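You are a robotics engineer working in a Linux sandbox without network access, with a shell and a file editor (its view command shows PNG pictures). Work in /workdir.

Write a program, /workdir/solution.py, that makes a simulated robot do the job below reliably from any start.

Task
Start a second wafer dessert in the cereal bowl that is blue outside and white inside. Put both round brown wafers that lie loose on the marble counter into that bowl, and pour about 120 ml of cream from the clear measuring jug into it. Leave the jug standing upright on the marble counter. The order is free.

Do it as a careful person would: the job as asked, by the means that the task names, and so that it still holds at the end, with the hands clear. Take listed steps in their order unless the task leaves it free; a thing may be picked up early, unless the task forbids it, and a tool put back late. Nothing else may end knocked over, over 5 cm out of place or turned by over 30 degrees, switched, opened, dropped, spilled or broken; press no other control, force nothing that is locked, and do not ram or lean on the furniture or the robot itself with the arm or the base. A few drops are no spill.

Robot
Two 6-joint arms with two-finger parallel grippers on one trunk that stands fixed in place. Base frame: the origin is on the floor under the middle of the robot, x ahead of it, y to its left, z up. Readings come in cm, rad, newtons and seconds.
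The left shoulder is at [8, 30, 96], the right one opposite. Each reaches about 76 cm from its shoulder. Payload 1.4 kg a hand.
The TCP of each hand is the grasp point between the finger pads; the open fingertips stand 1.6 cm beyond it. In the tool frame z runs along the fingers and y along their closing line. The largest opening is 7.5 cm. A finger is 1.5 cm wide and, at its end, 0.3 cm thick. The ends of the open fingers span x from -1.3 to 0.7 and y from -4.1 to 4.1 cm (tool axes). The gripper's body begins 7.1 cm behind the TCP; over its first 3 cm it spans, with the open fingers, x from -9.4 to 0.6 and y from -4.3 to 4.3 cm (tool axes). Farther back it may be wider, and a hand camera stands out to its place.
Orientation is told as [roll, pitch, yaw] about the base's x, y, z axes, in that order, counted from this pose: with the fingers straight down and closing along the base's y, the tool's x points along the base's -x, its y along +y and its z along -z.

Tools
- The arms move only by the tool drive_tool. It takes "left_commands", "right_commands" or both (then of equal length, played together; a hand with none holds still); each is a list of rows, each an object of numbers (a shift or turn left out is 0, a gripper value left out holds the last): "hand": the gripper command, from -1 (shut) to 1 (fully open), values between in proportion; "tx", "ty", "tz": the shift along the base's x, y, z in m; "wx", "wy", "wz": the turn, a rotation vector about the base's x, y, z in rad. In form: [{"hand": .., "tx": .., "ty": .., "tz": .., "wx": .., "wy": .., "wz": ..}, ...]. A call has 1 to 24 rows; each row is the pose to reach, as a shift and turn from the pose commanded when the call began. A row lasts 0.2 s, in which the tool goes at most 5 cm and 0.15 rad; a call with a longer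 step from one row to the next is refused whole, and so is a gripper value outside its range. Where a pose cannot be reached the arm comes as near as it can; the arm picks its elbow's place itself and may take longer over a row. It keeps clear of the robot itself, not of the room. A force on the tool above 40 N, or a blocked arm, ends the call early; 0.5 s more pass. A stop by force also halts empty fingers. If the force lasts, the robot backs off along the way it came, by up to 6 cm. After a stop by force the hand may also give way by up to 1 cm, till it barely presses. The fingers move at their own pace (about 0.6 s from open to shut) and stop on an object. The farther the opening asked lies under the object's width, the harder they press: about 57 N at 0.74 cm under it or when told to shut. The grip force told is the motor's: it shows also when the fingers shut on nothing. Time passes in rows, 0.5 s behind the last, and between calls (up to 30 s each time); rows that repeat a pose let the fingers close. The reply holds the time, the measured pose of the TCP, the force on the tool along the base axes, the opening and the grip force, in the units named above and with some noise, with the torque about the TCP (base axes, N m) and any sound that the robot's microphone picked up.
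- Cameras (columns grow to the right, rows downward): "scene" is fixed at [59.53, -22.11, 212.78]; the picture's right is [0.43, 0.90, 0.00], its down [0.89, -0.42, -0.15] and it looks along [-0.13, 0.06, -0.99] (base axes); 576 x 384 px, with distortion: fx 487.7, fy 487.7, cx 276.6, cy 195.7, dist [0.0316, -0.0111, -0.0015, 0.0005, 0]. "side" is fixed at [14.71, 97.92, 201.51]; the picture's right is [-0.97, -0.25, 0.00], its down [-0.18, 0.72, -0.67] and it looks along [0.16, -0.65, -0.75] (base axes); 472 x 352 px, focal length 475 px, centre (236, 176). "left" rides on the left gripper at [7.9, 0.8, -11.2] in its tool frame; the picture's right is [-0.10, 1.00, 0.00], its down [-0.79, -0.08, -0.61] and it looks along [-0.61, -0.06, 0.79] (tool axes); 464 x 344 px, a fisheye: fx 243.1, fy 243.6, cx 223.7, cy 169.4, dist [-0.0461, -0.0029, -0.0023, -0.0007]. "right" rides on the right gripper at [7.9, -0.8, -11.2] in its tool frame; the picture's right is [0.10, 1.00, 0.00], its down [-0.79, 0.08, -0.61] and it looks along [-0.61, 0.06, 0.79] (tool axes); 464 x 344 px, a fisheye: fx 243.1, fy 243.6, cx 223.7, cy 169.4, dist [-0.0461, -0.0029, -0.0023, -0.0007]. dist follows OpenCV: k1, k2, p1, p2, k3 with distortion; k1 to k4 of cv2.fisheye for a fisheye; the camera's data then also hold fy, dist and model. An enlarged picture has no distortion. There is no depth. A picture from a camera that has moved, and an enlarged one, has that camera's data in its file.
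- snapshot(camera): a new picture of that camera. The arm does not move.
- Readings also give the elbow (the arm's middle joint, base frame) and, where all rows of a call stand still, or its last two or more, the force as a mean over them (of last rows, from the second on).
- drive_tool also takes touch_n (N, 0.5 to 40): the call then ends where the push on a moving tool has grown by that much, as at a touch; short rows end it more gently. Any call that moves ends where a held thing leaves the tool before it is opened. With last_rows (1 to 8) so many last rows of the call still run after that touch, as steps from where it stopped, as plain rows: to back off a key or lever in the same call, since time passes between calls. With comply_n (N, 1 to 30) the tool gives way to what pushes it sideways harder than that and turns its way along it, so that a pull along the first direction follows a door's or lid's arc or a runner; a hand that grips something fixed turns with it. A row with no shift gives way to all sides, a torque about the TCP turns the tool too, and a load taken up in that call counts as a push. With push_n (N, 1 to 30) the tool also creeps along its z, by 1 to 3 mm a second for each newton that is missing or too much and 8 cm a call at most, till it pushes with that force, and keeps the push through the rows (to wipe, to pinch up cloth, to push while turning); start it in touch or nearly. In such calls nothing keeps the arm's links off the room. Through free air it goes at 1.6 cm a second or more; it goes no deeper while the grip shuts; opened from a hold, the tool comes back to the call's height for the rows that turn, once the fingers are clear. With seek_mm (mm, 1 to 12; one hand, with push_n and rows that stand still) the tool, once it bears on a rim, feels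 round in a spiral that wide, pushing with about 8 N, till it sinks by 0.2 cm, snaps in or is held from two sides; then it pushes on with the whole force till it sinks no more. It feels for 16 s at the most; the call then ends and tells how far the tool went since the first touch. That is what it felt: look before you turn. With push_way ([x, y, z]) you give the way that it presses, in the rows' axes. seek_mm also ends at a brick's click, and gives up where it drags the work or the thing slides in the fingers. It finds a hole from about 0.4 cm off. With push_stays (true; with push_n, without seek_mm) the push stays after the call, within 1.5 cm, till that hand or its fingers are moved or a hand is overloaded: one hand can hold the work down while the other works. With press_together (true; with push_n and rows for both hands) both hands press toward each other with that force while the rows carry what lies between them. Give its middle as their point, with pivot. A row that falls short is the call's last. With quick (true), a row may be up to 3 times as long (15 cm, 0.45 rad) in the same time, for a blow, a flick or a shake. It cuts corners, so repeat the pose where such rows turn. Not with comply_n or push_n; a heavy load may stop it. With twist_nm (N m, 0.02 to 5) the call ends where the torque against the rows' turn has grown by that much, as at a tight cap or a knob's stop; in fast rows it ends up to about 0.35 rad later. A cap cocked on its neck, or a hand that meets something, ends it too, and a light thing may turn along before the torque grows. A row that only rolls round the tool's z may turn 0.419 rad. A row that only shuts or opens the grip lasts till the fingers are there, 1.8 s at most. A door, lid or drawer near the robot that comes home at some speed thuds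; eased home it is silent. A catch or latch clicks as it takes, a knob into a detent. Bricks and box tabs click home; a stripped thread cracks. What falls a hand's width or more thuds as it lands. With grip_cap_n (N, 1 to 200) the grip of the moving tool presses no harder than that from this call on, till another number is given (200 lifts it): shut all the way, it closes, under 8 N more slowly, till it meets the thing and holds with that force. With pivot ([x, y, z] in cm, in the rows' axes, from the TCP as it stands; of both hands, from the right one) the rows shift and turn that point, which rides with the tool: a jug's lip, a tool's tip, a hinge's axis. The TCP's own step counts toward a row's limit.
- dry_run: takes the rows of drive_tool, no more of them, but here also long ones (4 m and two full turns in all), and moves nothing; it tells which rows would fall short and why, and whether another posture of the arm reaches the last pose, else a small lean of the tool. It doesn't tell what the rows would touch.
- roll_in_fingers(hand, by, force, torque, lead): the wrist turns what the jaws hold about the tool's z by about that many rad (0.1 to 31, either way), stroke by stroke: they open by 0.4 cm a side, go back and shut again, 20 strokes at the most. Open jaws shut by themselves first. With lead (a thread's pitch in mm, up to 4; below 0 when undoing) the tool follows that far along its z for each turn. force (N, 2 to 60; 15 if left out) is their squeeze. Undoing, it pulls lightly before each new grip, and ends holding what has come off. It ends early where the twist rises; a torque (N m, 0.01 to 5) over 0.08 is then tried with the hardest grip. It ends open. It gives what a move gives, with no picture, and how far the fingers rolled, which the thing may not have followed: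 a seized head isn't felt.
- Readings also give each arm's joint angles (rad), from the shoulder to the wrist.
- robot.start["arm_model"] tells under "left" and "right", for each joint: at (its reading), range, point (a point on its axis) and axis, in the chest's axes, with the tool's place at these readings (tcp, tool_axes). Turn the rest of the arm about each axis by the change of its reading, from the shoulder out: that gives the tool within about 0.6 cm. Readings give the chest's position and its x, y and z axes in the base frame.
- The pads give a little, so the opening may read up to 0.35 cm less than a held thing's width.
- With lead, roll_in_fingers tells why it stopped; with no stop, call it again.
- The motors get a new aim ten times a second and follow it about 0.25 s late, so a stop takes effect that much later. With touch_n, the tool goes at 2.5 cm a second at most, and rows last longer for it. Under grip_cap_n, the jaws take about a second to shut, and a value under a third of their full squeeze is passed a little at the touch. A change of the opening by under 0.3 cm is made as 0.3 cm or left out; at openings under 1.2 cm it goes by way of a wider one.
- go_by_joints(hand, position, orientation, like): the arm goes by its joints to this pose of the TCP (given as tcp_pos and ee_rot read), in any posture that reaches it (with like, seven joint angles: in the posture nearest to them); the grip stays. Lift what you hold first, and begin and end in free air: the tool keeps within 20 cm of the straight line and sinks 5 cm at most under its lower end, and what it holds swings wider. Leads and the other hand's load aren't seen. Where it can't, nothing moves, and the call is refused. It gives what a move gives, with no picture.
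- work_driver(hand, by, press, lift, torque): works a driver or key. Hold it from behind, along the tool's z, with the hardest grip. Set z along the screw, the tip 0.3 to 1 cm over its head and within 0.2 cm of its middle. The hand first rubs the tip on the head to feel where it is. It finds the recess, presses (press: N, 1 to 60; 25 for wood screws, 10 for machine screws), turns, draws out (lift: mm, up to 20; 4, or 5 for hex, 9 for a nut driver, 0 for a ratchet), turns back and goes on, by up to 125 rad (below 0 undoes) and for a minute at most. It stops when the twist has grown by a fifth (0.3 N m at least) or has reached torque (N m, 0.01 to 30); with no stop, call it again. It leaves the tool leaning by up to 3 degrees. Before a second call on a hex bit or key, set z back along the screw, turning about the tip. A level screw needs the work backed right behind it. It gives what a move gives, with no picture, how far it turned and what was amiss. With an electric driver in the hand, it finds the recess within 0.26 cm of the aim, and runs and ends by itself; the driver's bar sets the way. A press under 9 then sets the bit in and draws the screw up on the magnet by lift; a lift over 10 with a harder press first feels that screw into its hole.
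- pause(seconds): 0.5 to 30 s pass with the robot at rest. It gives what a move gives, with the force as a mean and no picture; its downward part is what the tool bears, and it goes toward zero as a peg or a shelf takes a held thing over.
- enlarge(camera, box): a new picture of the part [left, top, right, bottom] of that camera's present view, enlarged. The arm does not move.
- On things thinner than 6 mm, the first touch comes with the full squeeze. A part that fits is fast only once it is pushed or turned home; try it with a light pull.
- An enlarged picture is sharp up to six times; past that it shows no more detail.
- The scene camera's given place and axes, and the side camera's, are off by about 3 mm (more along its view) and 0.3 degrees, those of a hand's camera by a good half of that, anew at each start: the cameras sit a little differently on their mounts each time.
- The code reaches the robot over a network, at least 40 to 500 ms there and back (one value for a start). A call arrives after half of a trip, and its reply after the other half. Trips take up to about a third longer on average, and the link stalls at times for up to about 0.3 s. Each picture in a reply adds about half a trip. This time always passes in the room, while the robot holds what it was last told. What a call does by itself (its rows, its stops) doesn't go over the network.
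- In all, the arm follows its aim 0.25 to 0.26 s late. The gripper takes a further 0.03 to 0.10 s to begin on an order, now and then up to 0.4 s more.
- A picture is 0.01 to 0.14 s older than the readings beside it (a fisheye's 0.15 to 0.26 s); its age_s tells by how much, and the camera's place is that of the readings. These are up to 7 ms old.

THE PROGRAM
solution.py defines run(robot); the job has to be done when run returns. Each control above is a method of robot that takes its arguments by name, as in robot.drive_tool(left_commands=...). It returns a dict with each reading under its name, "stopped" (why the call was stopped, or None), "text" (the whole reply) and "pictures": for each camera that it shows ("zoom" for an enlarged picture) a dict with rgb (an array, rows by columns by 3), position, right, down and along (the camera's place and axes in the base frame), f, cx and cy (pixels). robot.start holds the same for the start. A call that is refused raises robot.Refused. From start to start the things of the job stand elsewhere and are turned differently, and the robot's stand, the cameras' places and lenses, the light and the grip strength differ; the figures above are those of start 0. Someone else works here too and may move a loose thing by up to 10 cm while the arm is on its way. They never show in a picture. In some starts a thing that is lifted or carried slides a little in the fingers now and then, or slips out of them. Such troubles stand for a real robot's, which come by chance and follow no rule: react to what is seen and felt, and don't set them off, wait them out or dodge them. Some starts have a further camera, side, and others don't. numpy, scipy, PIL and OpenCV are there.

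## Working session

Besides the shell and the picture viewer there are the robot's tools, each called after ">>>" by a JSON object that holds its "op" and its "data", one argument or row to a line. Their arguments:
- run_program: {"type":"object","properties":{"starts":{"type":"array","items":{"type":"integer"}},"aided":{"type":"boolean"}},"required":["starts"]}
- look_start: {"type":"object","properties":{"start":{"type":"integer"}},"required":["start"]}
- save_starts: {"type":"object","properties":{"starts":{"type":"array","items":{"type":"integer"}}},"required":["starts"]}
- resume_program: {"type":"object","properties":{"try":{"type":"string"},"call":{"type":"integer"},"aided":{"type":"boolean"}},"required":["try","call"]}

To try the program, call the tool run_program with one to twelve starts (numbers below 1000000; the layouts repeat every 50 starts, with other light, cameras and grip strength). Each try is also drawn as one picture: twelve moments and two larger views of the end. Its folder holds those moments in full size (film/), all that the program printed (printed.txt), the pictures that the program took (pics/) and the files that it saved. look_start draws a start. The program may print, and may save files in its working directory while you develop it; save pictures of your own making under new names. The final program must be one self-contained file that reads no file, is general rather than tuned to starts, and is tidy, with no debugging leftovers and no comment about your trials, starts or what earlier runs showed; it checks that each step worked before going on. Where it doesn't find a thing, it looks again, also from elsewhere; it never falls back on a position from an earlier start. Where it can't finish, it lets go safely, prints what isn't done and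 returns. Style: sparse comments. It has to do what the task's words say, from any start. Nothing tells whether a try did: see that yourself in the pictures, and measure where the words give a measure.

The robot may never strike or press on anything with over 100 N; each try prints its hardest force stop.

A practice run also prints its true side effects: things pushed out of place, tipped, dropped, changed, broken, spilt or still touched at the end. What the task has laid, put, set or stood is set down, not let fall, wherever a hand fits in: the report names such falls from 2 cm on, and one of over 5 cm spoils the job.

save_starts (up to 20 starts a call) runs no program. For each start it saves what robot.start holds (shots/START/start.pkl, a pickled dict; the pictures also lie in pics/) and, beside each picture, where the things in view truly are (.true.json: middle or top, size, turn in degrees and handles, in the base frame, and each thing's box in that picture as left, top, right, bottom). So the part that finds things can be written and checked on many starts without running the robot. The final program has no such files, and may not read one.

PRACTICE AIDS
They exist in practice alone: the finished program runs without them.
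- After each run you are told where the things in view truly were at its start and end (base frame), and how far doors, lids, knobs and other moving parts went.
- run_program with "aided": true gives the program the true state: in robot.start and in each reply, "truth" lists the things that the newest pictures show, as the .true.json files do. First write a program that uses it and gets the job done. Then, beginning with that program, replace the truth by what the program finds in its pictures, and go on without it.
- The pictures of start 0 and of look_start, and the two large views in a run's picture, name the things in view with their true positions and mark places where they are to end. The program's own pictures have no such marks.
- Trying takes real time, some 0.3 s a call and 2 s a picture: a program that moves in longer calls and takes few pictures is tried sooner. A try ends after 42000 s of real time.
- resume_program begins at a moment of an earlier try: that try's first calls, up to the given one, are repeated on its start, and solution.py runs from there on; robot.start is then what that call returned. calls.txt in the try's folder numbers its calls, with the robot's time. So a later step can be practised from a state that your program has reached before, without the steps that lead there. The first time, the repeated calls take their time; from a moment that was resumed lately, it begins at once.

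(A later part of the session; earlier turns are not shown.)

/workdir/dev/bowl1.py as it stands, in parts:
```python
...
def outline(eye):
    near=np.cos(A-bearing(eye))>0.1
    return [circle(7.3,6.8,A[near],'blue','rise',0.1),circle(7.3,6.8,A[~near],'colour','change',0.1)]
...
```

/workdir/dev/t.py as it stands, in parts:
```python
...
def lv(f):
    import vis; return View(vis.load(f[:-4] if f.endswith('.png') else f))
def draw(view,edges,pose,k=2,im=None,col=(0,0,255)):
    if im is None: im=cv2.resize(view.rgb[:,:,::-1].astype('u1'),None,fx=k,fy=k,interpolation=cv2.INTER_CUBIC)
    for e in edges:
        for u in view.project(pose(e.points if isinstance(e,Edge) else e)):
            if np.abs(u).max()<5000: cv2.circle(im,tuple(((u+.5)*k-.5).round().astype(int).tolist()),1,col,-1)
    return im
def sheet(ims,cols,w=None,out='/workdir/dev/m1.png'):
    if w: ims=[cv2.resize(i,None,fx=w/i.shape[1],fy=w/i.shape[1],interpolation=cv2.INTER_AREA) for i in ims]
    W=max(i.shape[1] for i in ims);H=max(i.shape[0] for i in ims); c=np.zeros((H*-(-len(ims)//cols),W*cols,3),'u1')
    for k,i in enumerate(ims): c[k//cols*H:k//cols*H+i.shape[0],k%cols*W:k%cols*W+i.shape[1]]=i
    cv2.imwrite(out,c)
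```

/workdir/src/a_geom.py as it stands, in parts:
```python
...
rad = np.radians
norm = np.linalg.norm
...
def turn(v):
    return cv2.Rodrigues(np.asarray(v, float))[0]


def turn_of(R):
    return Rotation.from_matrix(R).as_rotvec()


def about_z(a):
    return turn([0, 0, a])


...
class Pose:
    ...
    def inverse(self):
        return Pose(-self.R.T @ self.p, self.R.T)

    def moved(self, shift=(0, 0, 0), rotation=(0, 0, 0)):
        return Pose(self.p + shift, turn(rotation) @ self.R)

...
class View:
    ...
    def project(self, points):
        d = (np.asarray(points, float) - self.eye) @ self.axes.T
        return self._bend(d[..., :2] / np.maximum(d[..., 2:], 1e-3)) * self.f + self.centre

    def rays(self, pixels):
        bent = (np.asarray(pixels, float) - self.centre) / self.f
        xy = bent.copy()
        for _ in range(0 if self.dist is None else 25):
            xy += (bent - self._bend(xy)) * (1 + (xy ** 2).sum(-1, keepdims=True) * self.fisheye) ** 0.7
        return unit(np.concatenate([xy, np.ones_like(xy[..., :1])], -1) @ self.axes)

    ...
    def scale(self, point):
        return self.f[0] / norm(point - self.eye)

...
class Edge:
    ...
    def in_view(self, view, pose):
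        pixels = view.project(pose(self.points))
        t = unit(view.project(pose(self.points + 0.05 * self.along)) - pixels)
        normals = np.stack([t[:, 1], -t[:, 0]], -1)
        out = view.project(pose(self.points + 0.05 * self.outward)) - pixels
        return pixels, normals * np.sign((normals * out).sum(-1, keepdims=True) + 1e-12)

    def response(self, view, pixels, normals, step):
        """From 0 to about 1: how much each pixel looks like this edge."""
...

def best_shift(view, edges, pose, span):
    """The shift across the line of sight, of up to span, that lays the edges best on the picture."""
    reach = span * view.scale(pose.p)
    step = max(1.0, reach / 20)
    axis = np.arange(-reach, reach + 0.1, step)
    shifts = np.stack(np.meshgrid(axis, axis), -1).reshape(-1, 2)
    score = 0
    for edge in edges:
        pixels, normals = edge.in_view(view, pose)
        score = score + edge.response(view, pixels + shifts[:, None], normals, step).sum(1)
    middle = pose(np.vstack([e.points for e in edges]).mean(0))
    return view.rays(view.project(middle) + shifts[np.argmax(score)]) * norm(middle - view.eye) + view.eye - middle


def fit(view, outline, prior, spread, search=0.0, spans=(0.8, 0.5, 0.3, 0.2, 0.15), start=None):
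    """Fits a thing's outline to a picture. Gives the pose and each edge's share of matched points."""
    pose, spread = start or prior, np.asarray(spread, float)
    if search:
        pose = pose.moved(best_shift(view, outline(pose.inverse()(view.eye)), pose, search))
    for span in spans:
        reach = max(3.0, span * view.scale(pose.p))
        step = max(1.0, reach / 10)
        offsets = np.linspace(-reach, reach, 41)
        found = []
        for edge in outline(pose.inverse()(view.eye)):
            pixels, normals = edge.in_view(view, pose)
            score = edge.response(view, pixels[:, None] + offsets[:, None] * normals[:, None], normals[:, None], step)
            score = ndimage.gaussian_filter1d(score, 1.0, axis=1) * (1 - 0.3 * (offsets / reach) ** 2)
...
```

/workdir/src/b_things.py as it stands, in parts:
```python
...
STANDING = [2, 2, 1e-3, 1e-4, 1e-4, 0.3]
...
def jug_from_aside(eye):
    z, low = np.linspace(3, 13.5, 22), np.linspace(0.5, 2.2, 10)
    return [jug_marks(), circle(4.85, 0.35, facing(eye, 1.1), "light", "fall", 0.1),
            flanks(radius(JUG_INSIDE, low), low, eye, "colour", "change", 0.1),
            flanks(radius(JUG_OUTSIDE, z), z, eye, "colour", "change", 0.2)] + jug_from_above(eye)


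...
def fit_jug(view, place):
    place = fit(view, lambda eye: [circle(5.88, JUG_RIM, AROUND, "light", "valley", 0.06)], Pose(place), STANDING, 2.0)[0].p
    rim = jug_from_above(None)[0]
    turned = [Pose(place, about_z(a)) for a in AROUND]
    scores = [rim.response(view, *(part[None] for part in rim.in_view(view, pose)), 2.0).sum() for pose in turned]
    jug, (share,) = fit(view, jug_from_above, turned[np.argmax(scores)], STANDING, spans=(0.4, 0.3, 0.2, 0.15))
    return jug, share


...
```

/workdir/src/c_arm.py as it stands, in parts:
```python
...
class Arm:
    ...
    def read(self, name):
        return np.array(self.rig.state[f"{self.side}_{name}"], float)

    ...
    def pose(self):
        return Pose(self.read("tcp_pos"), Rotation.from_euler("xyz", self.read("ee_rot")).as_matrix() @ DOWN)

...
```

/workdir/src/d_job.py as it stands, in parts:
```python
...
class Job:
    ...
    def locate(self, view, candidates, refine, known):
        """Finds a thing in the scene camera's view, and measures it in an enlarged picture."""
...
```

```bash
cd /workdir; cat src/d_job.py; cat dev/debug.py dev/build.sh dev/t.py
```

```text
FINGERTIP = np.array([0.6, 0, 1.6])
WAFER_OPENING = 4.8
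WAFER_GRIP = 5
RIM_OPENING = 4.5
RIM_GRIP = 25
BAR_OPENING = 3.2


def pinch(point, azimuth, pitch):
    """The hand with the lowest corners of its fingertips at point's two sides."""
    R = aim(azimuth, pitch)
    return Pose(point - R @ FINGERTIP + 0.1 * heading(azimuth), R)


def above(hand, height):
    back = backed(hand, 0.7 * height)
    return back.moved((height + hand.p[2] - back.p[2]) * UP)


def by_handle(pitch):
    """The hand in the jug's frame, with the handle's bar between its fingers."""
    return backed(Pose(JUG_BAR + [0, 0, 0.6], aim(np.pi / 2, pitch)), -1.0)


def before_handle(hand):
    return backed(hand, 8.5).moved(1.5 * UP)


def by_rim(a, way, pitch):
    """The hand in the jug's frame, with the wall between its fingers."""
    return Pose(ring(5.8, JUG_RIM - 1.2, a), aim(a + way * np.pi / 2, pitch))


def apart(points, others):
    return cKDTree(others).query(points)[0].min()


def level_turn(pose):
    """The small turn that stands pose upright."""
    return turn(np.cross(pose.R[:, 2], UP))


def pouring(bowl, azimuth, tilt):
    """The jug's pose at this tilt, low and clear of the counter and of the bowl."""
    short = np.interp(tilt, rad([0, 32]), [9.5, 3.0])
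    over_rim = BOWL_RIM + (7.45 - short + 0.85 / np.cos(tilt)) / np.tan(tilt + 0.066)
    over_counter = 2.5 + JUG_RIM * np.cos(tilt) - 2.1 * np.sin(tilt)
    R = tipped(azimuth, tilt)
    return Pose(bowl - short * heading(azimuth) + max(over_rim, over_counter, BOWL_RIM + 2.4) * UP - R @ JUG_LIP, R)


def round_bowl(bowl, a, b):
    """Upright poses from a to b that keep their distance from the bowl."""
    swing, by = wrap(bearing(b.p - bowl) - bearing(a.p - bowl)), wrap(b.yaw - a.yaw)
    poses = []
    for share in np.linspace(0, 1, 2 + int(max(norm(b.p - a.p) / 1.5, abs(by) / 0.06))):
        p = bowl + heading(bearing(a.p - bowl) + swing * share) * (gap(a.p, bowl) * (1 - share) + gap(b.p, bowl) * share)
        poses.append(Pose([*p[:2], a.p[2] + (b.p[2] - a.p[2]) * share], about_z(a.yaw + by * share)))
    return poses


class Job:
    def __init__(self, robot):
        self.rig = Rig(robot)
        self.arms = list(self.rig.arms.values())
        self.bowl = self.jug = None
        self.wafers = []
        self.placed = []

    def things(self):
        return np.vstack([np.zeros((0, 3))] + [pose(body) for pose, body in ((self.bowl, BOWL_BODY), (self.jug, JUG_BODY)) if pose])

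    def merits(self, arm, paths, opening, things=None):
        """How well each path suits the arm, by its slack in the joints and its room."""
        poses = [pose for path in paths for pose in path]
        slack = arm.chain.solve(poses)[1].reshape(len(paths), -1).min(1)
        room = clearance(poses, opening, self.things() if things is None else things).reshape(len(paths), -1).min(1)
        return np.where((slack > 0.06) & (room > 0.3), 6 * np.minimum(slack, 0.35) + 1.5 * np.minimum(room, 2.0), -np.inf)

    def park(self, arm):
        side = 1 if arm.side == "left" else -1
        goal = Pose([26, 42 * side, 110], aim(0.3 * side, rad(30)))
        if arm.pose.off(goal)[0] > 4:
            arm.travel(goal, self.things())

    def locate(self, view, candidates, refine, known):
        """Finds a thing in the scene camera's view, and measures it in an enlarged picture."""
        places = candidates(view)
        if known and len(places) and gap(places[0], known.p) < 1.0:
            return known
        for place in places:
            pose, share = refine(self.rig.close_look("scene", place + 8 * UP, 11), place)
            note("locate", refine.__name__, pose.p, np.degrees(pose.yaw), share)
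            if share > 0.4:
                return pose

    def survey(self):
        view = self.rig.look("scene")
        self.bowl = self.locate(view, bowl_candidates, fit_bowl, self.bowl)
        self.jug = self.locate(view, jug_candidates, fit_jug, self.jug)
        if not (self.bowl and self.jug):
            raise Trouble("the bowl or the jug isn't found")
        self.wafers = [place for place in wafer_candidates(view) if gap(place, self.bowl.p) > 7]
        note("wafers", self.wafers)

    def sight(self, arm, outline, expected, spread, reach, search, middle=0.0):
        """The thing's pose in the frame of the arm's own readings, by its hand camera."""
        view = self.rig.close_look(arm.side, expected(UP * middle), reach + search)
        pose, shares = fit(view, outline, expected, spread, search)
        note("sight", outline.__name__, pose.p, pose.p - expected.p, np.degrees(turn_of(pose.R @ expected.R.T)), np.array(shares))
        return pose, shares

    def plan_release(self, arm, held_pitch):
        options, costs = [], []
        for azimuth in rad(np.arange(-90, 91, 15)):
            for pitch in rad(np.arange(15, 71, 5)):
                for ahead in (-1.6, 1.6, 2.6):
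                    for drop in (0.4, 0.9, 1.4, 2.0, 3.0):
                        spot = ahead * heading(azimuth)
                        taken = any(gap(spot, other) < 2.9 for other in self.placed)
                        height = BOWL_INSIDE[0][0] + max(drop, 0.8 * taken + 0.3, 1.4 * abs(np.sin(pitch - held_pitch)) + 0.2)
                        options.append((spot, pinch(spot + height * UP, azimuth, pitch)))
                        costs.append(1.5 * height + 2 * (drop > 1.5) + taken)
        paths = [[self.bowl * hand, self.over_bowl(self.bowl, hand)] for _, hand in options]
        merits = self.merits(arm, paths, 3.8) - costs
        return merits.max(), *options[merits.argmax()]

    @staticmethod
    def over_bowl(bowl, hand):
        back = backed(hand, 4.0)
        return bowl * back.moved((BOWL_RIM + 3.2 - back.p[2]) * UP)

    def plan_wafer(self, wafer):
        options = [(azimuth, pitch) for azimuth in rad(np.arange(-90, 91, 10)) for pitch in rad(np.r_[10:46:5, 48, 51])]
        hands = [pinch(wafer, *option) for option in options]
        paths = [[above(hand, height) for height in (0, 3, 6)] for hand in hands]
        plans = []
        for arm in self.arms:
            merits = self.merits(arm, paths, WAFER_OPENING) - [4 * abs(pitch - 0.3) for _, pitch in options]
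            azimuth, pitch = options[merits.argmax()]
            plans.append((merits.max() + self.plan_release(arm, pitch)[0], arm, azimuth, pitch))
        merit, arm, azimuth, pitch = max(plans, key=lambda plan: plan[0])
        note("plan", [(p[0], p[1].side, *np.degrees(p[2:])) for p in plans])
        if merit == -np.inf:
            raise Trouble("a wafer is out of reach")
        return arm, azimuth, pitch

    def move_wafer(self, place):
        arm, azimuth, pitch = self.plan_wafer(place)
        hand = pinch(np.zeros(3), azimuth, pitch)
        wafer = Pose(place)
        arm.travel(wafer * above(hand, 6), self.things(), WAFER_OPENING)
        for height, search in ((6, 3.0), (2, 1.0)):
            arm.settle(wafer * above(hand, height), near=(0.8, 0.03) if height > 2 else (0.25, 0.02))
            wafer, shares = self.sight(arm, wafer_outline, wafer, FROM_HAND, 2.0, search)
            if np.mean(shares) < 0.4:
                raise Trouble("a wafer isn't where it was seen")
        for _ in range(3):
            goal = wafer * hand
            arm.settle(goal.moved(1.0 * UP), near=(0.2, 0.02))
            arm.glide(goal.moved(-0.7 * UP), 0.4)
            note("down", arm.pose.p - goal.p, np.degrees(turn_of(arm.pose.R @ goal.R.T)))
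            level = wafer.moved((arm.pose(FINGERTIP) - wafer.p)[2] * UP)
            wafer, _ = self.sight(arm, wafer_outline, level, [2, 2, 0.01, 0.03, 0.03, 1e-3], 2.0, 0.8)
            miss = (wafer * hand).p - arm.pose.p
            note("miss", miss @ heading(azimuth), miss @ heading(azimuth + np.pi / 2))
            if abs(miss @ heading(azimuth)) < 0.25 and norm(miss) < 0.6:
                break
        arm.grip(0, grip_cap_n=WAFER_GRIP)
        note("shut", arm.width, arm.read("finger_force"))
        arm.glide(above(goal, 3), 0.7)
        note("lifted", arm.width, arm.pose.p - goal.p)
        self.rig.close_look(arm.side, arm.pose.p, 4)
        if not 2.0 < arm.width < 3.3:
            raise Trouble("a wafer isn't held")
        _, spot, hand = self.plan_release(arm, pitch)
        note("release", spot, hand.p, np.degrees(np.arccos(-hand.R[2, 2])))
        arm.travel(self.over_bowl(self.bowl, hand), self.things())
        bowl, shares = self.sight(arm, bowl_from_aside, self.bowl, FROM_HAND, 8, 3.5, 5)
        if np.mean(shares) < 0.4:
            raise Trouble("the bowl isn't where it was seen")
        arm.settle(self.over_bowl(bowl, hand), near=(0.4, 0.03))
        bowl, shares = self.sight(arm, bowl_from_aside, bowl, FROM_HAND, 8, 1.0, 5)
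        arm.settle((bowl * hand).moved(1.5 * UP), near=(0.3, 0.03), tries=2)
        arm.settle(bowl * hand, near=(0.3, 0.03), tries=2, step=0.5)
        note("low", arm.pose.p - (bowl * hand).p, arm.width)
        arm.grip(3.8)
        self.placed.append(spot)
        arm.follow(line(arm.pose, arm.pose.moved(2 * UP), 1.0) + line(arm.pose.moved(2 * UP), self.over_bowl(bowl, hand)))
        self.park(arm)

    def plan_pour(self):
        """The arm, grasp and spout azimuth for the pour, and where the jug has to stand for that grasp."""
        bowl, plans = self.bowl(BOWL_BODY), []
        azimuths = rad(np.arange(20, 116, 5))
        stands = [Pose(self.jug.p + [0, shift, 0], about_z(self.jug.yaw + rad(by)))
                  for shift in (0, 4, 8, -4) for by in range(-180, 180, 10)]
        stands = [jug for jug in stands if np.sin(jug.yaw) < 0.3 and apart(jug(JUG_BODY), bowl) > min(2, apart(self.jug(JUG_BODY), bowl) - 0.1)]
        moves = [self.jug.off(jug) for jug in stands]
        effort = np.array([1.5 * (shift + by > 0.01) + 0.15 * shift + 0.4 * by for shift, by in moves])
        for arm in self.arms:
            for pitch in rad([62, 70, 77]):
                hand = by_handle(pitch)
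                paths = [[pouring(self.bowl.p, azimuth, rad(tilt)) * hand for tilt in (0, 25, 45, 60, 78)] for azimuth in azimuths]
                pours = self.merits(arm, paths, 1.0, bowl) - 0.5 * np.abs(azimuths - rad(85))
                paths = [[jug * hand, jug * backed(hand, 5), jug * before_handle(hand), (jug * hand).moved(4 * UP)] for jug in stands]
                picks = self.merits(arm, paths, BAR_OPENING, bowl) - effort
                plans.append((pours.max() + picks.max() - pitch, arm, hand, azimuths[pours.argmax()], stands[picks.argmax()]))
        note("pour plans", [(p[0], p[1].side, np.degrees(p[3]), np.degrees(p[4].yaw), p[4].p[1] - self.jug.p[1]) for p in plans])
        merit, *plan = max(plans, key=lambda plan: plan[0])
        if merit == -np.inf:
            raise Trouble("no hand can pour from the jug into the bowl")
        return plan

    def plan_stroke(self, goal):
        """A pinch on the jug's rim, and the jug's poses while the hand turns it toward goal."""
        bowl, short = self.bowl(BOWL_BODY), wrap(goal.yaw - self.jug.yaw)
        hands = [by_rim(rad(side * a), way, rad(pitch)) for a in range(45, 136, 15) for side in (1, -1)
                 for way in (1, -1) for pitch in range(15, 61, 9)]
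        plans = []
        for by in (short, short - np.copysign(2 * np.pi, short)):
            shares = np.linspace(0, 1, 2 + int(abs(by) / rad(15)))
            jugs = [self.jug.moved((goal.p - self.jug.p) * share, UP * by * share) for share in shares]
            if min(apart(jug(JUG_BODY), bowl) for jug in jugs) < min(1.5, apart(self.jug(JUG_BODY), bowl) - 0.1):
                continue
            paths = [[jug * hand, jug * backed(hand, 6)] for hand in hands for jug in jugs]
            depth = np.array([hand_at(path[:1], RIM_OPENING)[0][..., 0].max() for path in paths]) - self.jug.p[0]
            for arm in self.arms:
                merits = self.merits(arm, paths, RIM_OPENING, bowl) - np.where(depth > 10, np.inf, 0.1 * np.maximum(depth - 4, 0))
                merits = np.minimum.accumulate(merits.reshape(len(hands), -1), axis=1)
                merits += 5 * shares - abs(by) + 1.5 * (shares == 1)
                i, j = np.unravel_index(merits[:, 1:].argmax(), merits[:, 1:].shape)
                plans.append((merits[i, j + 1], arm, hands[i], jugs[:j + 2]))
        note("strokes", [(p[0], p[1].side, p[2].p, np.degrees(np.arccos(-p[2].R[2, 2])), np.degrees(p[3][-1].yaw)) for p in plans])
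        if not plans or max(plan[0] for plan in plans) == -np.inf:
            raise Trouble("the jug can't be turned")
        return max(plans, key=lambda plan: plan[0])[1:]

    def swivel(self, goal):
        """Turns the jug on the counter by its rim."""
        arm, hand, jugs = self.plan_stroke(goal)
        arm.travel(self.jug * backed(hand, 6), self.things(), RIM_OPENING)
        arm.settle(self.jug * backed(hand, 6), near=(0.8, 0.03))
        jug, shares = self.sight(arm, jug_from_above, self.jug, FROM_HAND, 8, 3.0, 12)
        if shares[0] < 0.3:
            raise Trouble("the jug isn't where it was seen")
        arm.settle(jug * backed(hand, 3.5), near=(0.3, 0.03), tries=2)
        arm.settle(jug * hand, near=(0.3, 0.03), tries=2)
        self.rig.look(arm.side)
        lead = arm.lead
        arm.grip(0, grip_cap_n=RIM_GRIP)
        note("rim", arm.width, arm.read("finger_force"))
        held = self.jug.inverse() * arm.pose
        way = [pose for a, b in zip(jugs, jugs[1:]) for pose in line(a * held, b * held, 0.7, 0.07)]
        for i in range(0, len(way), 8):
            arm.follow(way[i:i + 8])
            note("stroke", arm.pose.p - way[i:i + 8][-1].p, np.degrees(turn_of(arm.pose.R @ way[i:i + 8][-1].R.T)), arm.lead)
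        arm.command(line(arm.aimed, arm.pose.moved(*lead), 0.5, 0.04))
        arm.grip(RIM_OPENING)
        self.jug = jugs[-1]
        arm.glide(backed(arm.pose, 6), 1.5)
        self.park(arm)

    def take_jug(self, arm, hand):
        jug = self.jug
        arm.travel(jug * before_handle(hand), self.things(), BAR_OPENING)
        for stand, search in ((before_handle(hand), 3.0), (backed(hand, 5.5), 1.0)):
            arm.settle(jug * stand, near=(0.3 * search, 0.03))
            jug, shares = self.sight(arm, jug_from_aside, jug, [2, 2, 2, 0.07, 0.07, 0.04], 8, search, 7)
            if np.mean(shares[:3]) < 0.4:
                raise Trouble("the jug isn't where it was seen")
        arm.settle(jug * backed(hand, 4.5), near=(0.25, 0.03))
        arm.settle(jug * hand, near=(0.3, 0.03), tries=2, step=0.7)
        offset = arm.pose.p + jug.R[2] * 0 + level_turn(jug) @ (jug.p - arm.pose.p) - self.jug.p
        lead = arm.lead
        arm.grip(0, grip_cap_n=200)
        note("bar", arm.width, arm.read("finger_force"), "offset", offset)
        if not 0.6 < arm.width < 1.4:
            raise Trouble("the jug's handle isn't held")
        view = self.rig.close_look(arm.side, jug(7 * UP), 9)
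        jug, shares = fit(view, jug_from_aside, arm.pose * hand.inverse(), [1, 1, 1, 0.07, 0.07, 0.03], 1.0)
        volume, sure = standing_volume(view, jug)
        note("held", (jug.inverse() * arm.pose).p, np.array(shares), "volume", volume, sure)
        return jug, offset, lead, volume

    def pour(self, arm, hand, azimuth):
        seen, offset, lead, volume = self.take_jug(arm, hand)
        home = arm.pose
        stand = Pose(home.p + level_turn(seen) @ (seen.p - home.p), level_turn(seen) @ seen.R)
        held = stand.inverse() * home
        bowl = self.bowl.p + offset
        bowl[2] = stand.p[2]
        for rise in (1, 2, 2.5, 2.5, 2.5):
            arm.glide(home.moved(rise * UP), 0.7, 0.03)
            note("lift", arm.pose.p - home.p, np.degrees(turn_of(arm.pose.R @ home.R.T)), arm.width, arm.lead)
        onset = brimming_tilt(volume)
        note("onset", np.degrees(onset), np.degrees(brimming_tilt(volume - 120)))
        ready = pouring(bowl, azimuth, 0)
        carry = round_bowl(bowl, stand.moved(2.5 * UP), ready)
        tilts = np.linspace(0, onset - rad(8), 25)
        tip = [pouring(bowl, azimuth, tilt) for tilt in tilts]
        for way in (carry, tip):
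            for i in range(0, len(way), 6):
                arm.follow([pose for a, b in zip([arm.pose] + [j * held for j in way[i:i + 6]], way[i:i + 6]) for pose in line(a, b * held, 1.0, 0.04)])
                note("way", arm.pose.p - (way[i:i + 6][-1] * held).p, arm.width, arm.lead)
        tilt = tilts[-1]
        arm.settle(pouring(bowl, azimuth, tilt) * held, tries=1, step=0.5, swing=0.02)
        while True:
            jug = arm.pose * held.inverse()
            self.rig.close_look(arm.side, jug([-1, 0, 6]), 8)
            self.rig.close_look("scene", self.bowl.p + 4 * UP, 8)
            note("tilt", np.degrees(tilt), np.degrees(jug.lean), jug(JUG_LIP) - bowl, "K", held.p, turn_of(held.R).tolist())
            if tilt > brimming_tilt(volume - 120) + rad(4):
                break
            a, b = (pouring(bowl, azimuth, t) * held for t in (tilt, tilt + rad(1.5)))
            arm.follow(line(a, b, 0.2, 0.01), a)
            tilt += rad(1.5)
        for way in ([pouring(bowl, azimuth, t) for t in np.linspace(tilt, 0, 25)], carry[::-1]):
            for i in range(0, len(way), 6):
                arm.follow([pose for a, b in zip([arm.pose] + [j * held for j in way[i:i + 6]], way[i:i + 6]) for pose in line(a, b * held, 1.0, 0.05)])
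        for rise in (1.2, 0.2):
            arm.glide(home.moved(rise * UP), 0.5, 0.03)
        arm.command(line(arm.aimed, home.moved(*lead), 0.4, 0.02))
        note("down", arm.pose.p - home.p, np.degrees(turn_of(arm.pose.R @ home.R.T)))
        view = self.rig.close_look(arm.side, seen(7 * UP), 9)
        jug, shares = fit(view, jug_from_aside, arm.pose * (home.inverse() * seen), [1, 1, 1, 0.07, 0.07, 0.03], 1.0)
        left, sure = standing_volume(view, jug)
        note("poured", volume - left, sure, np.array(shares))
        arm.grip(BAR_OPENING)
        arm.glide(backed(arm.pose, 9), 1.0)
        self.park(arm)
        self.rig.close_look("scene", self.bowl.p + 4 * UP, 8)

    def work(self):
        for arm in self.arms:
            here = arm.pose
            clear = here.moved([-3, 0, 0])
            arm.follow(line(here, clear) + line(clear, clear.moved(max(0, 104 - here.p[2]) * UP), 3.5))
            self.park(arm)
        self.survey()
        for _ in range(4):
            if not self.wafers:
                break
            try:
                self.move_wafer(self.wafers[0])
            except Trouble as trouble:
                print(trouble)
                for arm in self.arms:
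                    arm.glide(arm.pose.moved(3 * UP), opening=4.8)
                    self.park(arm)
            self.survey()
        for _ in range(4):
            arm, hand, azimuth, stand = self.plan_pour()
            if max(stand.off(self.jug)) < 0.01:
                return self.pour(arm, hand, azimuth)
            self.swivel(stand)
            self.jug = None
            self.survey()


def run(robot):
    Job(robot).work()


# ---- dev only ----
np.set_printoptions(precision=2, suppress=True, linewidth=200)
_rig = []
def _fmt(a):
    if isinstance(a, (float, np.floating)): return f"{a:.2f}"
    if isinstance(a, (list, tuple)): return "[" + " ".join(_fmt(x) for x in a) + "]"
    return str(a)
def note(*a):
    r = _rig[0]
    print(f"#{r.n} t{r.state['clock']:.0f}", *map(_fmt, a))
_init, _call = Rig.__init__, Rig.call
def _i(self, robot):
    _rig[:] = [self]; self.n = 0; self.last = {}; _init(self, robot)
def _c(self, name, **k):
    r = _call(self, name, **k); self.n += 1
    if r["stopped"]: note("STOPPED", r["stopped"])
    if "sound" in r["text"].lower() or "heard" in r["text"].lower(): note("SOUND", [l for l in r["text"].splitlines() if "sound" in l.lower() or "heard" in l.lower()])
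    seen = {}
    for t in r.get("truth", []):
        if t["name"] in ("vanilla wafer", "cereal bowl", "measuring jug") and (t["name"] != "vanilla wafer" or t["centre"][0] < 76):
            seen.setdefault(t["name"], []).append(t)
    for n, ts in seen.items():
        for t in ts:
            key = np.r_[t["centre"], t.get("tilt", 0) / 5, (t.get("yaw", 0) / 10 if "jug" in n else 0)]
            old = self.last.setdefault(n, [])
            if not any(np.abs(key - o).max() < 0.25 for o in old[-4:]):
                old.append(key); note("      TRUE", n, t["centre"], "yaw", t.get("yaw"), "tilt", t.get("tilt"))
    return r
Rig.__init__, Rig.call = _i, _c
#!/bin/sh
# build.sh [extra dev file...]  -> solution.py with debug hooks
cd /workdir; cat src/[a-z]_*.py dev/debug.py "$@" > solution.py; python3 -c "import ast;ast.parse(open('solution.py').read())" && wc -l solution.py
import sys,json,glob,pickle; sys.path.insert(0,'/workdir/dev')
for f in sorted(glob.glob('/workdir/src/[a-c]_*.py')): exec(compile(open(f).read(),f,'exec'))
np.set_printoptions(precision=2,suppress=True,linewidth=160)
def lv(f):
    import vis; return View(vis.load(f[:-4] if f.endswith('.png') else f))
def draw(view,edges,pose,k=2,im=None,col=(0,0,255)):
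    if im is None: im=cv2.resize(view.rgb[:,:,::-1].astype('u1'),None,fx=k,fy=k,interpolation=cv2.INTER_CUBIC)
    for e in edges:
        for u in view.project(pose(e.points if isinstance(e,Edge) else e)):
            if np.abs(u).max()<5000: cv2.circle(im,tuple(((u+.5)*k-.5).round().astype(int).tolist()),1,col,-1)
    return im
def sheet(ims,cols,w=None,out='/workdir/dev/m1.png'):
    if w: ims=[cv2.resize(i,None,fx=w/i.shape[1],fy=w/i.shape[1],interpolation=cv2.INTER_AREA) for i in ims]
    W=max(i.shape[1] for i in ims);H=max(i.shape[0] for i in ims); c=np.zeros((H*-(-len(ims)//cols),W*cols,3),'u1')
    for k,i in enumerate(ims): c[k//cols*H:k//cols*H+i.shape[0],k%cols*W:k%cols*W+i.shape[1]]=i
    cv2.imwrite(out,c)
```

```bash
cd /workdir; cat runs/012_start0/printed.txt | cut -c1-260; ls runs/012_start0/pics | tail -20; cat dev/vis.py dev/sheet.py
```

```text
#1 t2       TRUE vanilla wafer [53.30 18.30 90.40] yaw 111.00 tilt 0
#1 t2       TRUE vanilla wafer [45.10 -2.10 90.40] yaw -155.00 tilt 0
#1 t2       TRUE cereal bowl [58.00 2.90 93.40] yaw 103.00 tilt 0
#1 t2       TRUE measuring jug [47.50 -22.90 97.20] yaw 6.00 tilt 0
#6 t8 locate fit_bowl [58.82  3.09 90.  ] 12.83 1.00
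#7 t8 locate fit_jug [ 46.68 -22.99  90.  ] 5.66 0.95
#7 t8 wafers [[46. -2. 90.] [54.  18.5 90. ]]
#7 t8 plan [[7.19 left -20.00 25.00] [6.86 right 30.00 20.00]]
#9 t16 sight wafer_outline [45.79 -3.25 90.56] [-0.21 -1.25  0.56] [ 0.15 -3.03  0.  ] [1. 1.]
#13 t20 sight wafer_outline [45.48 -3.18 90.53] [-0.31  0.07 -0.03] [ 0.14 -0.43  0.  ] [1. 1.]
#16 t24 down [-0.02 -0.05  0.09] [-0.29 -0.37 -0.19]
#17 t24 sight wafer_outline [45.2  -2.97 90.63] [-0.28  0.21 -0.  ] [ 0.3   1.24 -0.  ] [1. 1.]
#17 t24 miss -0.30 0.15
#20 t27 down [ 0.12 -0.12  0.  ] [-0.27 -0.32 -0.04]
#21 t27 sight wafer_outline [45.37 -2.91 90.63] [ 0.17  0.06 -0.  ] [ 0.   -0.02  0.  ] [1. 1.]
#21 t27 miss -0.01 0.20
#22 t31       TRUE vanilla wafer [45.00 -2.40 90.40] yaw -156.00 tilt 0
#22 t31 shut 2.60 6.5
#23 t33       TRUE vanilla wafer [43.80 -1.20 91.30] yaw -156.00 tilt 3
#23 t33 lifted 2.60 [-1.11  0.68  0.92]
#24 t33 release [ 1.39 -0.8   0.  ] [ 0.86 -0.5   2.98] 45.00
#25 t36       TRUE vanilla wafer [57.20 3.80 98.60] yaw -152.00 tilt 18
#26 t36       TRUE vanilla wafer [53.30 18.30 90.40] yaw 111.00 tilt 0
#26 t36 sight bowl_from_aside [59.19  2.52 91.18] [ 0.37 -0.57  1.18] [ 0.74 -3.86  0.  ] [0.97 0.93 1.  ]
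#27 t38       TRUE vanilla wafer [57.20 3.70 97.80] yaw -153.00 tilt 20
#28 t39       TRUE vanilla wafer [57.10 3.30 98.70] yaw -152.00 tilt 21
#29 t39 sight bowl_from_aside [58.9   2.3  91.31] [-0.29 -0.21  0.13] [0.15 0.21 0.  ] [0.93 0.9  1.  ]
#30 t41       TRUE vanilla wafer [59.30 2.10 94.60] yaw -152.00 tilt 21
#31 t42       TRUE vanilla wafer [60.00 2.10 93.50] yaw -153.00 tilt 21
#32 t44       TRUE vanilla wafer [53.30 18.30 90.40] yaw 111.00 tilt 0
#32 t44       TRUE vanilla wafer [60.00 2.10 92.20] yaw -153.00 tilt 21
#33 t44       TRUE vanilla wafer [59.90 2.20 91.90] yaw -153.00 tilt 21
#33 t44 low [ 0.05  0.   -0.01] 2.60
#34 t46       TRUE vanilla wafer [59.70 2.30 91.20] yaw -153.00 tilt 0
#37 t53 wafers [[54.  18.5 90. ]]
#37 t53 plan [[6.01 left -10.00 20.00] [-inf right -90.00 10.00]]
#39 t60 sight wafer_outline [54.52 17.84 89.99] [ 0.52 -0.66 -0.01] [ 1.3  -4.25  0.  ] [1. 1.]
#43 t63 sight wafer_outline [54.26 17.91 90.24] [-0.26  0.07  0.25] [ 0.21 -1.77  0.  ] [1. 1.]
#47 t68 down [ 0.08 -0.01  0.38] [-0.14 -0.75 -0.15]
#48 t68 sight wafer_outline [53.67 18.16 90.63] [-0.59  0.26 -0.  ] [ 1.43  1.69 -0.  ] [0.87 0.69]
#48 t68 miss -0.64 0.12
#52 t72 down [ 0.04 -0.05 -0.01] [ 0.17  0.19 -0.18]
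#53 t72 sight wafer_outline [53.58 18.09 90.63] [-0.1  -0.07 -0.  ] [0.47 1.12 0.  ] [0.83 0.69]
#53 t72 miss -0.10 -0.06
#54 t76       TRUE vanilla wafer [52.80 18.10 90.40] yaw 99.00 tilt 0
#54 t76 shut 2.18 5.2
#55 t77       TRUE vanilla wafer [51.30 18.70 91.40] yaw 99.00 tilt 3
#55 t77 lifted 2.18 [-1.28  0.18  0.95]
#56 t77 release [ 0.8  -1.39  0.  ] [ 0.5  -0.86  3.41] 45.00
#57 t82       TRUE vanilla wafer [57.80 5.30 98.50] yaw 61.00 tilt 22
#58 t82       TRUE vanilla wafer [57.60 5.40 98.00] yaw 61.00 tilt 22
#58 t82       TRUE vanilla wafer [59.70 2.30 91.20] yaw -153.00 tilt 0
#58 t82 sight bowl_from_aside [58.92  2.19 90.48] [ 0.1  -0.9   0.48] [ 0.55 -4.21  0.  ] [0.93 1.   1.  ]
#59 t83       TRUE vanilla wafer [56.50 4.20 97.10] yaw 60.00 tilt 22
#60 t84       TRUE vanilla wafer [56.60 4.20 97.40] yaw 60.00 tilt 23
#61 t84 sight bowl_from_aside [59.24  1.96 91.65] [ 0.32 -0.23  1.17] [-0.48 -1.27 -0.  ] [0.93 0.9  0.9 ]
#62 t86       TRUE vanilla wafer [59.20 2.30 95.20] yaw 60.00 tilt 25
#63 t87       TRUE vanilla wafer [59.60 2.00 94.10] yaw 60.00 tilt 25
#63 t87       TRUE vanilla wafer [59.70 2.30 91.20] yaw -153.00 tilt 0
#64 t88       TRUE vanilla wafer [59.60 1.90 92.70] yaw 60.00 tilt 25
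#65 t89       TRUE vanilla wafer [59.50 1.90 92.30] yaw 60.00 tilt 23
#65 t89 low [ 0.09 -0.06 -0.09] 2.18
#66 t90       TRUE vanilla wafer [58.20 0.80 91.50] yaw 74.00 tilt 15
#69 t97 wafers []
#69 t97 pour plans [[6.21 left 60.00 175.66 0.00] [6.26 left 65.00 -144.34 0.00] [5.34 left 70.00 -134.34 0.00] [7.30 right 90.00 -34.34 0.00] [7.20 right 85.00 -34.34 0.00] [6.10 right 85.00 -44.34 0.00]]
#69 t97 strokes [[4.70 left [ 2.9   5.02 13.22] 60.00 -7.68] [10.90 right [ 1.5  -5.6  13.22] 51.00 -34.34] [-1.73 left [ 4.1   4.1  13.22] 60.00 20.20] [0.90 right [ 4.1   4.1  13.22] 60.00 107.48]]
#71 t103 sight jug_from_above [ 46.53 -23.52  90.21] [-0.16 -0.53  0.21] [-1.77 -1.02  0.  ] [0.6]
#75 t109 rim 0.68 45.4
#76 t112       TRUE measuring jug [47.20 -23.10 97.40] yaw -16.00 tilt 2
#76 t112 stroke [0.13 0.45 0.35] [ 1.21 -0.1   1.78] [[ 0.03 -0.73 -0.21] [-0.04  0.01 -0.03]]
#77 t113       TRUE measuring jug [47.50 -23.50 97.30] yaw -31.00 tilt 1
#77 t113 stroke [0.25 0.22 0.29] [ 0.93 -1.6  -0.07] [[-0.23 -0.95 -0.5 ] [-0.05  0.04 -0.03]]
#83 t121 locate fit_jug [ 46.87 -22.77  90.  ] -30.73 0.95
#83 t121 wafers []
#83 t121 pour plans [[6.49 left 60.00 -160.73 0.00] [6.54 left 65.00 -140.73 0.00] [5.62 left 70.00 -130.73 0.00] [9.07 right 90.00 -30.73 0.00] [8.93 right 85.00 -30.73 0.00] [7.16 right 85.00 -30.73 0.00]]
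#85 t126 sight jug_from_aside [ 46.26 -23.39  88.61] [-0.61 -0.62 -1.39] [-3.2  -0.32  0.96] [0.   0.03 0.95 0.59 0.25]
Traceback (most recent call last):
  File "solution.py", line 1003, in run
    Job(robot).work()
    ~~~~~~~~~~~~~~~^^
  File "solution.py", line 996, in work
    return self.pour(arm, hand, azimuth)
           ~~~~~~~~~^^^^^^^^^^^^^^^^^^^^
  File "solution.py", line 928, in pour
    seen, offset, lead, volume = self.take_jug(arm, hand)
                                 ~~~~~~~~~~~~~^^^^^^^^^^^
  File "solution.py", line 912, in take_jug
    raise Trouble("the jug isn't where it was seen")
<run_path>.Trouble: the jug isn't where it was seen
064_zoom.json
064_zoom.png
068_zoom.json
068_zoom.png
070_zoom.json
070_zoom.png
074_zoom.json
074_zoom.png
084_scene.json
084_scene.png
087_zoom.json
087_zoom.png
090_right.json
090_right.png
100_scene.json
100_scene.png
101_zoom.json
101_zoom.png
103_zoom.json
103_zoom.png
import json, numpy as np, cv2
def load(f):
    p=json.load(open(f+'.json')); p={k:(np.array(v) if isinstance(v,list) else v) for k,v in p.items()}
    p['rgb']=cv2.imread(f+'.png')[:,:,::-1].copy(); return p
def project(p,X):
    d=(np.asarray(X,float)-p['position'])@np.array([p['right'],p['down'],p['along']]).T
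    if p.get('model')=='fisheye':
        r=np.hypot(d[...,0],d[...,1])+1e-9; t=np.arctan2(r,d[...,2]); k=p['dist']
        s=t*(1+k[0]*t**2+k[1]*t**4+k[2]*t**6+k[3]*t**8)/r
        x,y=d[...,0]*s,d[...,1]*s
    else:
        x,y=d[...,0]/d[...,2],d[...,1]/d[...,2]
        if 'dist' in p:
            k=p['dist']; r2=x*x+y*y; g=1+k[0]*r2+k[1]*r2**2+k[4]*r2**3
            x,y=x*g+2*k[2]*x*y+k[3]*(r2+2*x*x),y*g+k[2]*(r2+2*y*y)+2*k[3]*x*y
    return np.stack([p['cx']+p['f']*x,p['cy']+p.get('fy',p['f'])*y],-1)
def plane(p,o,a,b,ra,rb,ppc=40,grid=True):
    A,B=np.meshgrid(np.arange(*ra,1/ppc),np.arange(*rb,1/ppc)[::-1])
    uv=project(p,np.array(o)+A[...,None]*np.array(a)+B[...,None]*np.array(b)).astype('f4')
    im=cv2.remap(p['rgb'],uv[...,0],uv[...,1],cv2.INTER_CUBIC)[:,:,::-1].copy()
    if grid:
        for i in range(int(np.ceil(ra[0])),int(ra[1])+1):
            for j in range(int(np.ceil(rb[0])),int(rb[1])+1):
                cv2.circle(im,(int((i-ra[0])*ppc),int((rb[1]-j)*ppc)),2 if i%5==0 and j%5==0 else 1,(0,0,255) if i%5==0 and j%5==0 else (0,160,0),-1)
    return im
import sys,cv2,glob,numpy as np
# usage: sheet.py cols cellw files...
cols=int(sys.argv[1]); cw=int(sys.argv[2]); fs=sys.argv[3:]
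ims=[]
for f in fs:
    i=cv2.imread(f); k=cw/i.shape[1]
    i=cv2.resize(i,None,fx=k,fy=k,interpolation=cv2.INTER_CUBIC if k>1 else cv2.INTER_AREA)
    cv2.putText(i,f.split('/')[-1][:-4],(3,14),0,0.5,(0,0,255),1); ims.append(i)
ch=max(i.shape[0] for i in ims); rows=-(-len(ims)//cols)
c=np.zeros((ch*rows,cw*cols,3),np.uint8)
for k,i in enumerate(ims): c[k//cols*ch:k//cols*ch+i.shape[0],k%cols*cw:k%cols*cw+min(cw,i.shape[1])]=i[:,:cw]
cv2.imwrite('/workdir/dev/m1.png',c)
```

```bash
cd /workdir; cat > dev/k1.py <<'E'
from t import *
v=lv('runs/012_start0/pics/103_zoom.png')
exp=Pose([46.87,-22.77,90],about_z(rad(-30.73)))
got=Pose([46.26,-23.39,88.61],turn(rad([-3.2,-.32,.96]))@exp.R)
ims=[draw(v,[],exp),draw(v,jug_from_aside(exp.inverse()(v.eye)),exp),draw(v,jug_from_aside(got.inverse()(v.eye)),got)]
sheet(ims,3,600)
E
python3 dev/k1.py
```

```text
(no output)
```

View /workdir/dev/m1.png

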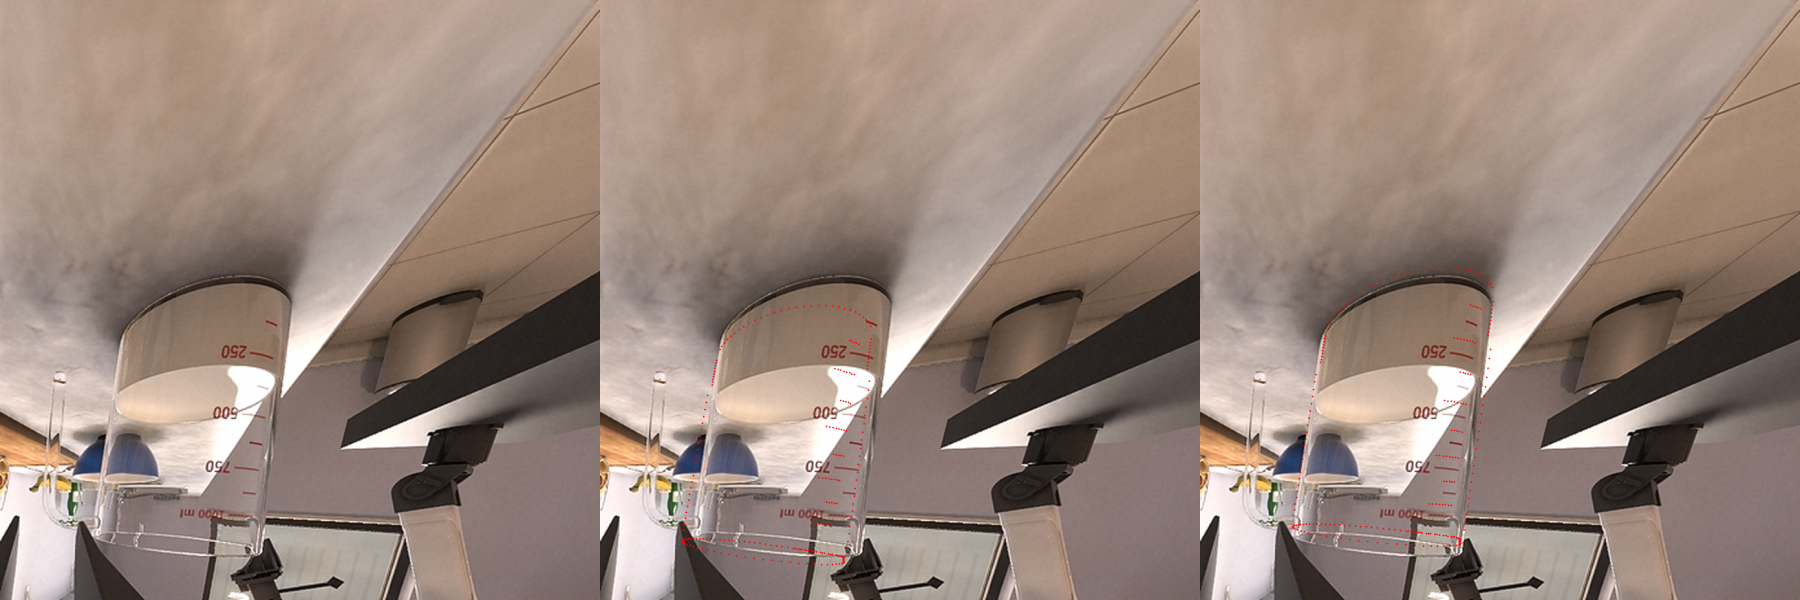

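```bash
cd /workdir; python3 - <<'E'
import re
s=open('src/a_geom.py').read()
a=s.index('def best_shift'); b=s.index('    for span in spans:')
new='''def likely_shifts(view, edges, pose, span, most=4):
    """Shifts across the line of sight, of up to span, that lay the edges well on the picture."""
    reach = span * view.scale(pose.p)
    step = max(1.0, reach / 20)
    axis = np.arange(-reach, reach + 0.1, step)
    shifts = np.stack(np.meshgrid(axis, axis), -1)
    score = 0
    for edge in edges:
        pixels, normals = edge.in_view(view, pose)
        score = score + edge.response(view, pixels + shifts[:, :, None], normals, step).sum(-1) / max(len(pixels), 1)
    top = score == ndimage.maximum_filter(score, 5)
    middle = pose(np.vstack([e.points for e in edges]).mean(0))
    pixels = view.project(middle) + shifts[top][np.argsort(-score[top])[:most]]
    return view.rays(pixels) * norm(middle - view.eye) + view.eye - middle


def fit(view, outline, prior, spread, search):
    """Finds a thing's outline near prior. Gives the pose and each edge's share of matched points."""
    shifts = likely_shifts(view, outline(prior.inverse()(view.eye)), prior, search)
    return max((refine(view, outline, prior, spread, prior.moved(shift)) for shift in shifts), key=lambda found: sum(found[1]))


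def refine(view, outline, prior, spread, pose, spans=(0.6, 0.45, 0.3, 0.2, 0.15)):
    spread = np.asarray(spread, float)
'''
s=s[:a]+new+s[b:]
open('src/a_geom.py','w').write(s)
s=open('src/b_things.py').read()
s=s.replace("jug, (share,) = fit(view, jug_from_above, turned[np.argmax(scores)], STANDING, spans=(0.4, 0.3, 0.2, 0.15))",
"jug = turned[np.argmax(scores)]\n    jug, (share,) = refine(view, jug_from_above, jug, STANDING, jug, (0.4, 0.3, 0.2, 0.15))")
open('src/b_things.py','w').write(s)
s=open('src/d_job.py').read()
s=s.replace("def locate(self, view, candidates, refine, known)","def locate(self, view, candidates, measure, known)").replace("= refine(self.rig","= measure(self.rig").replace("refine.__name__","measure.__name__")
open('src/d_job.py','w').write(s)
E
cat > dev/k1.py <<'E'
from t import *
import time
v=lv('runs/012_start0/pics/103_zoom.png')
exp=Pose([46.87,-22.77,90],about_z(rad(-30.73)))
rng=np.random.default_rng(0)
for i in range(14):
    e=exp.moved(rng.normal(0,.8,3)*(i>0),rng.normal(0,.03,3)*(i>0)*[1,1,.3])
    t0=time.time()
    got,sh=fit(v,jug_from_aside,e,[2,2,2,.07,.07,.04],3.0)
    print(got.p,np.degrees(turn_of(got.R@exp.R.T)),np.array(sh),round(time.time()-t0,2))
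    if i==0: g0=got
ims=[draw(v,jug_from_aside(g0.inverse()(v.eye)),g0,3)[400:,:600]]
sheet(ims,1,900)
E
python3 dev/k1.py
```

```text
[ 46.24 -23.44  88.76] [-5.37  0.47 -0.67] [0.02 0.63 0.95 0.77 0.24] 0.11
[ 46.16 -22.06  89.25] [-2.21 -0.81  1.87] [0.31 0.03 0.5  0.82 0.28] 0.09
[ 46.27 -23.33  89.25] [-3.22 -0.34  2.4 ] [0.88 0.97 1.   0.77 0.31] 0.09
[ 46.94 -22.22  88.43] [ 1.15 -3.42  0.01] [0.19 0.53 0.6  0.82 0.19] 0.09
[ 46.74 -22.83  88.59] [-3.37 -1.91  0.25] [0.   0.53 0.85 0.73 0.09] 0.09
[ 46.25 -23.26  89.18] [-3.31  0.23 -0.2 ] [0.94 0.97 1.   0.86 0.3 ] 0.09
[ 46.57 -23.46  89.3 ] [-3.66 -1.67  1.47] [0.79 0.9  1.   0.84 0.3 ] 0.09
[ 45.92 -21.86  91.84] [-0.52  1.73  1.55] [0.67 0.17 0.55 0.75 0.16] 0.1
[ 46.15 -22.    92.32] [-4.11  0.17  1.07] [0.   0.9  0.55 0.73 0.23] 0.09
[ 46.31 -23.33  89.25] [-3.23 -0.5   2.34] [0.79 0.93 1.   0.8  0.31] 0.09
[ 46.49 -23.45  89.26] [-1.55  0.91 -1.22] [0.77 0.5  0.9  0.41 0.31] 0.09
[ 46.27 -22.52  92.31] [-7.36 -0.28  1.1 ] [0.   1.   0.6  0.77 0.22] 0.09
[ 46.28 -23.86  93.31] [-3.23 -1.08  0.46] [0.1  0.97 0.75 0.66 0.  ] 0.09
[ 45.73 -20.42  92.13] [ 2.   -1.04 -0.44] [0.48 0.67 0.6  0.73 0.08] 0.09
```

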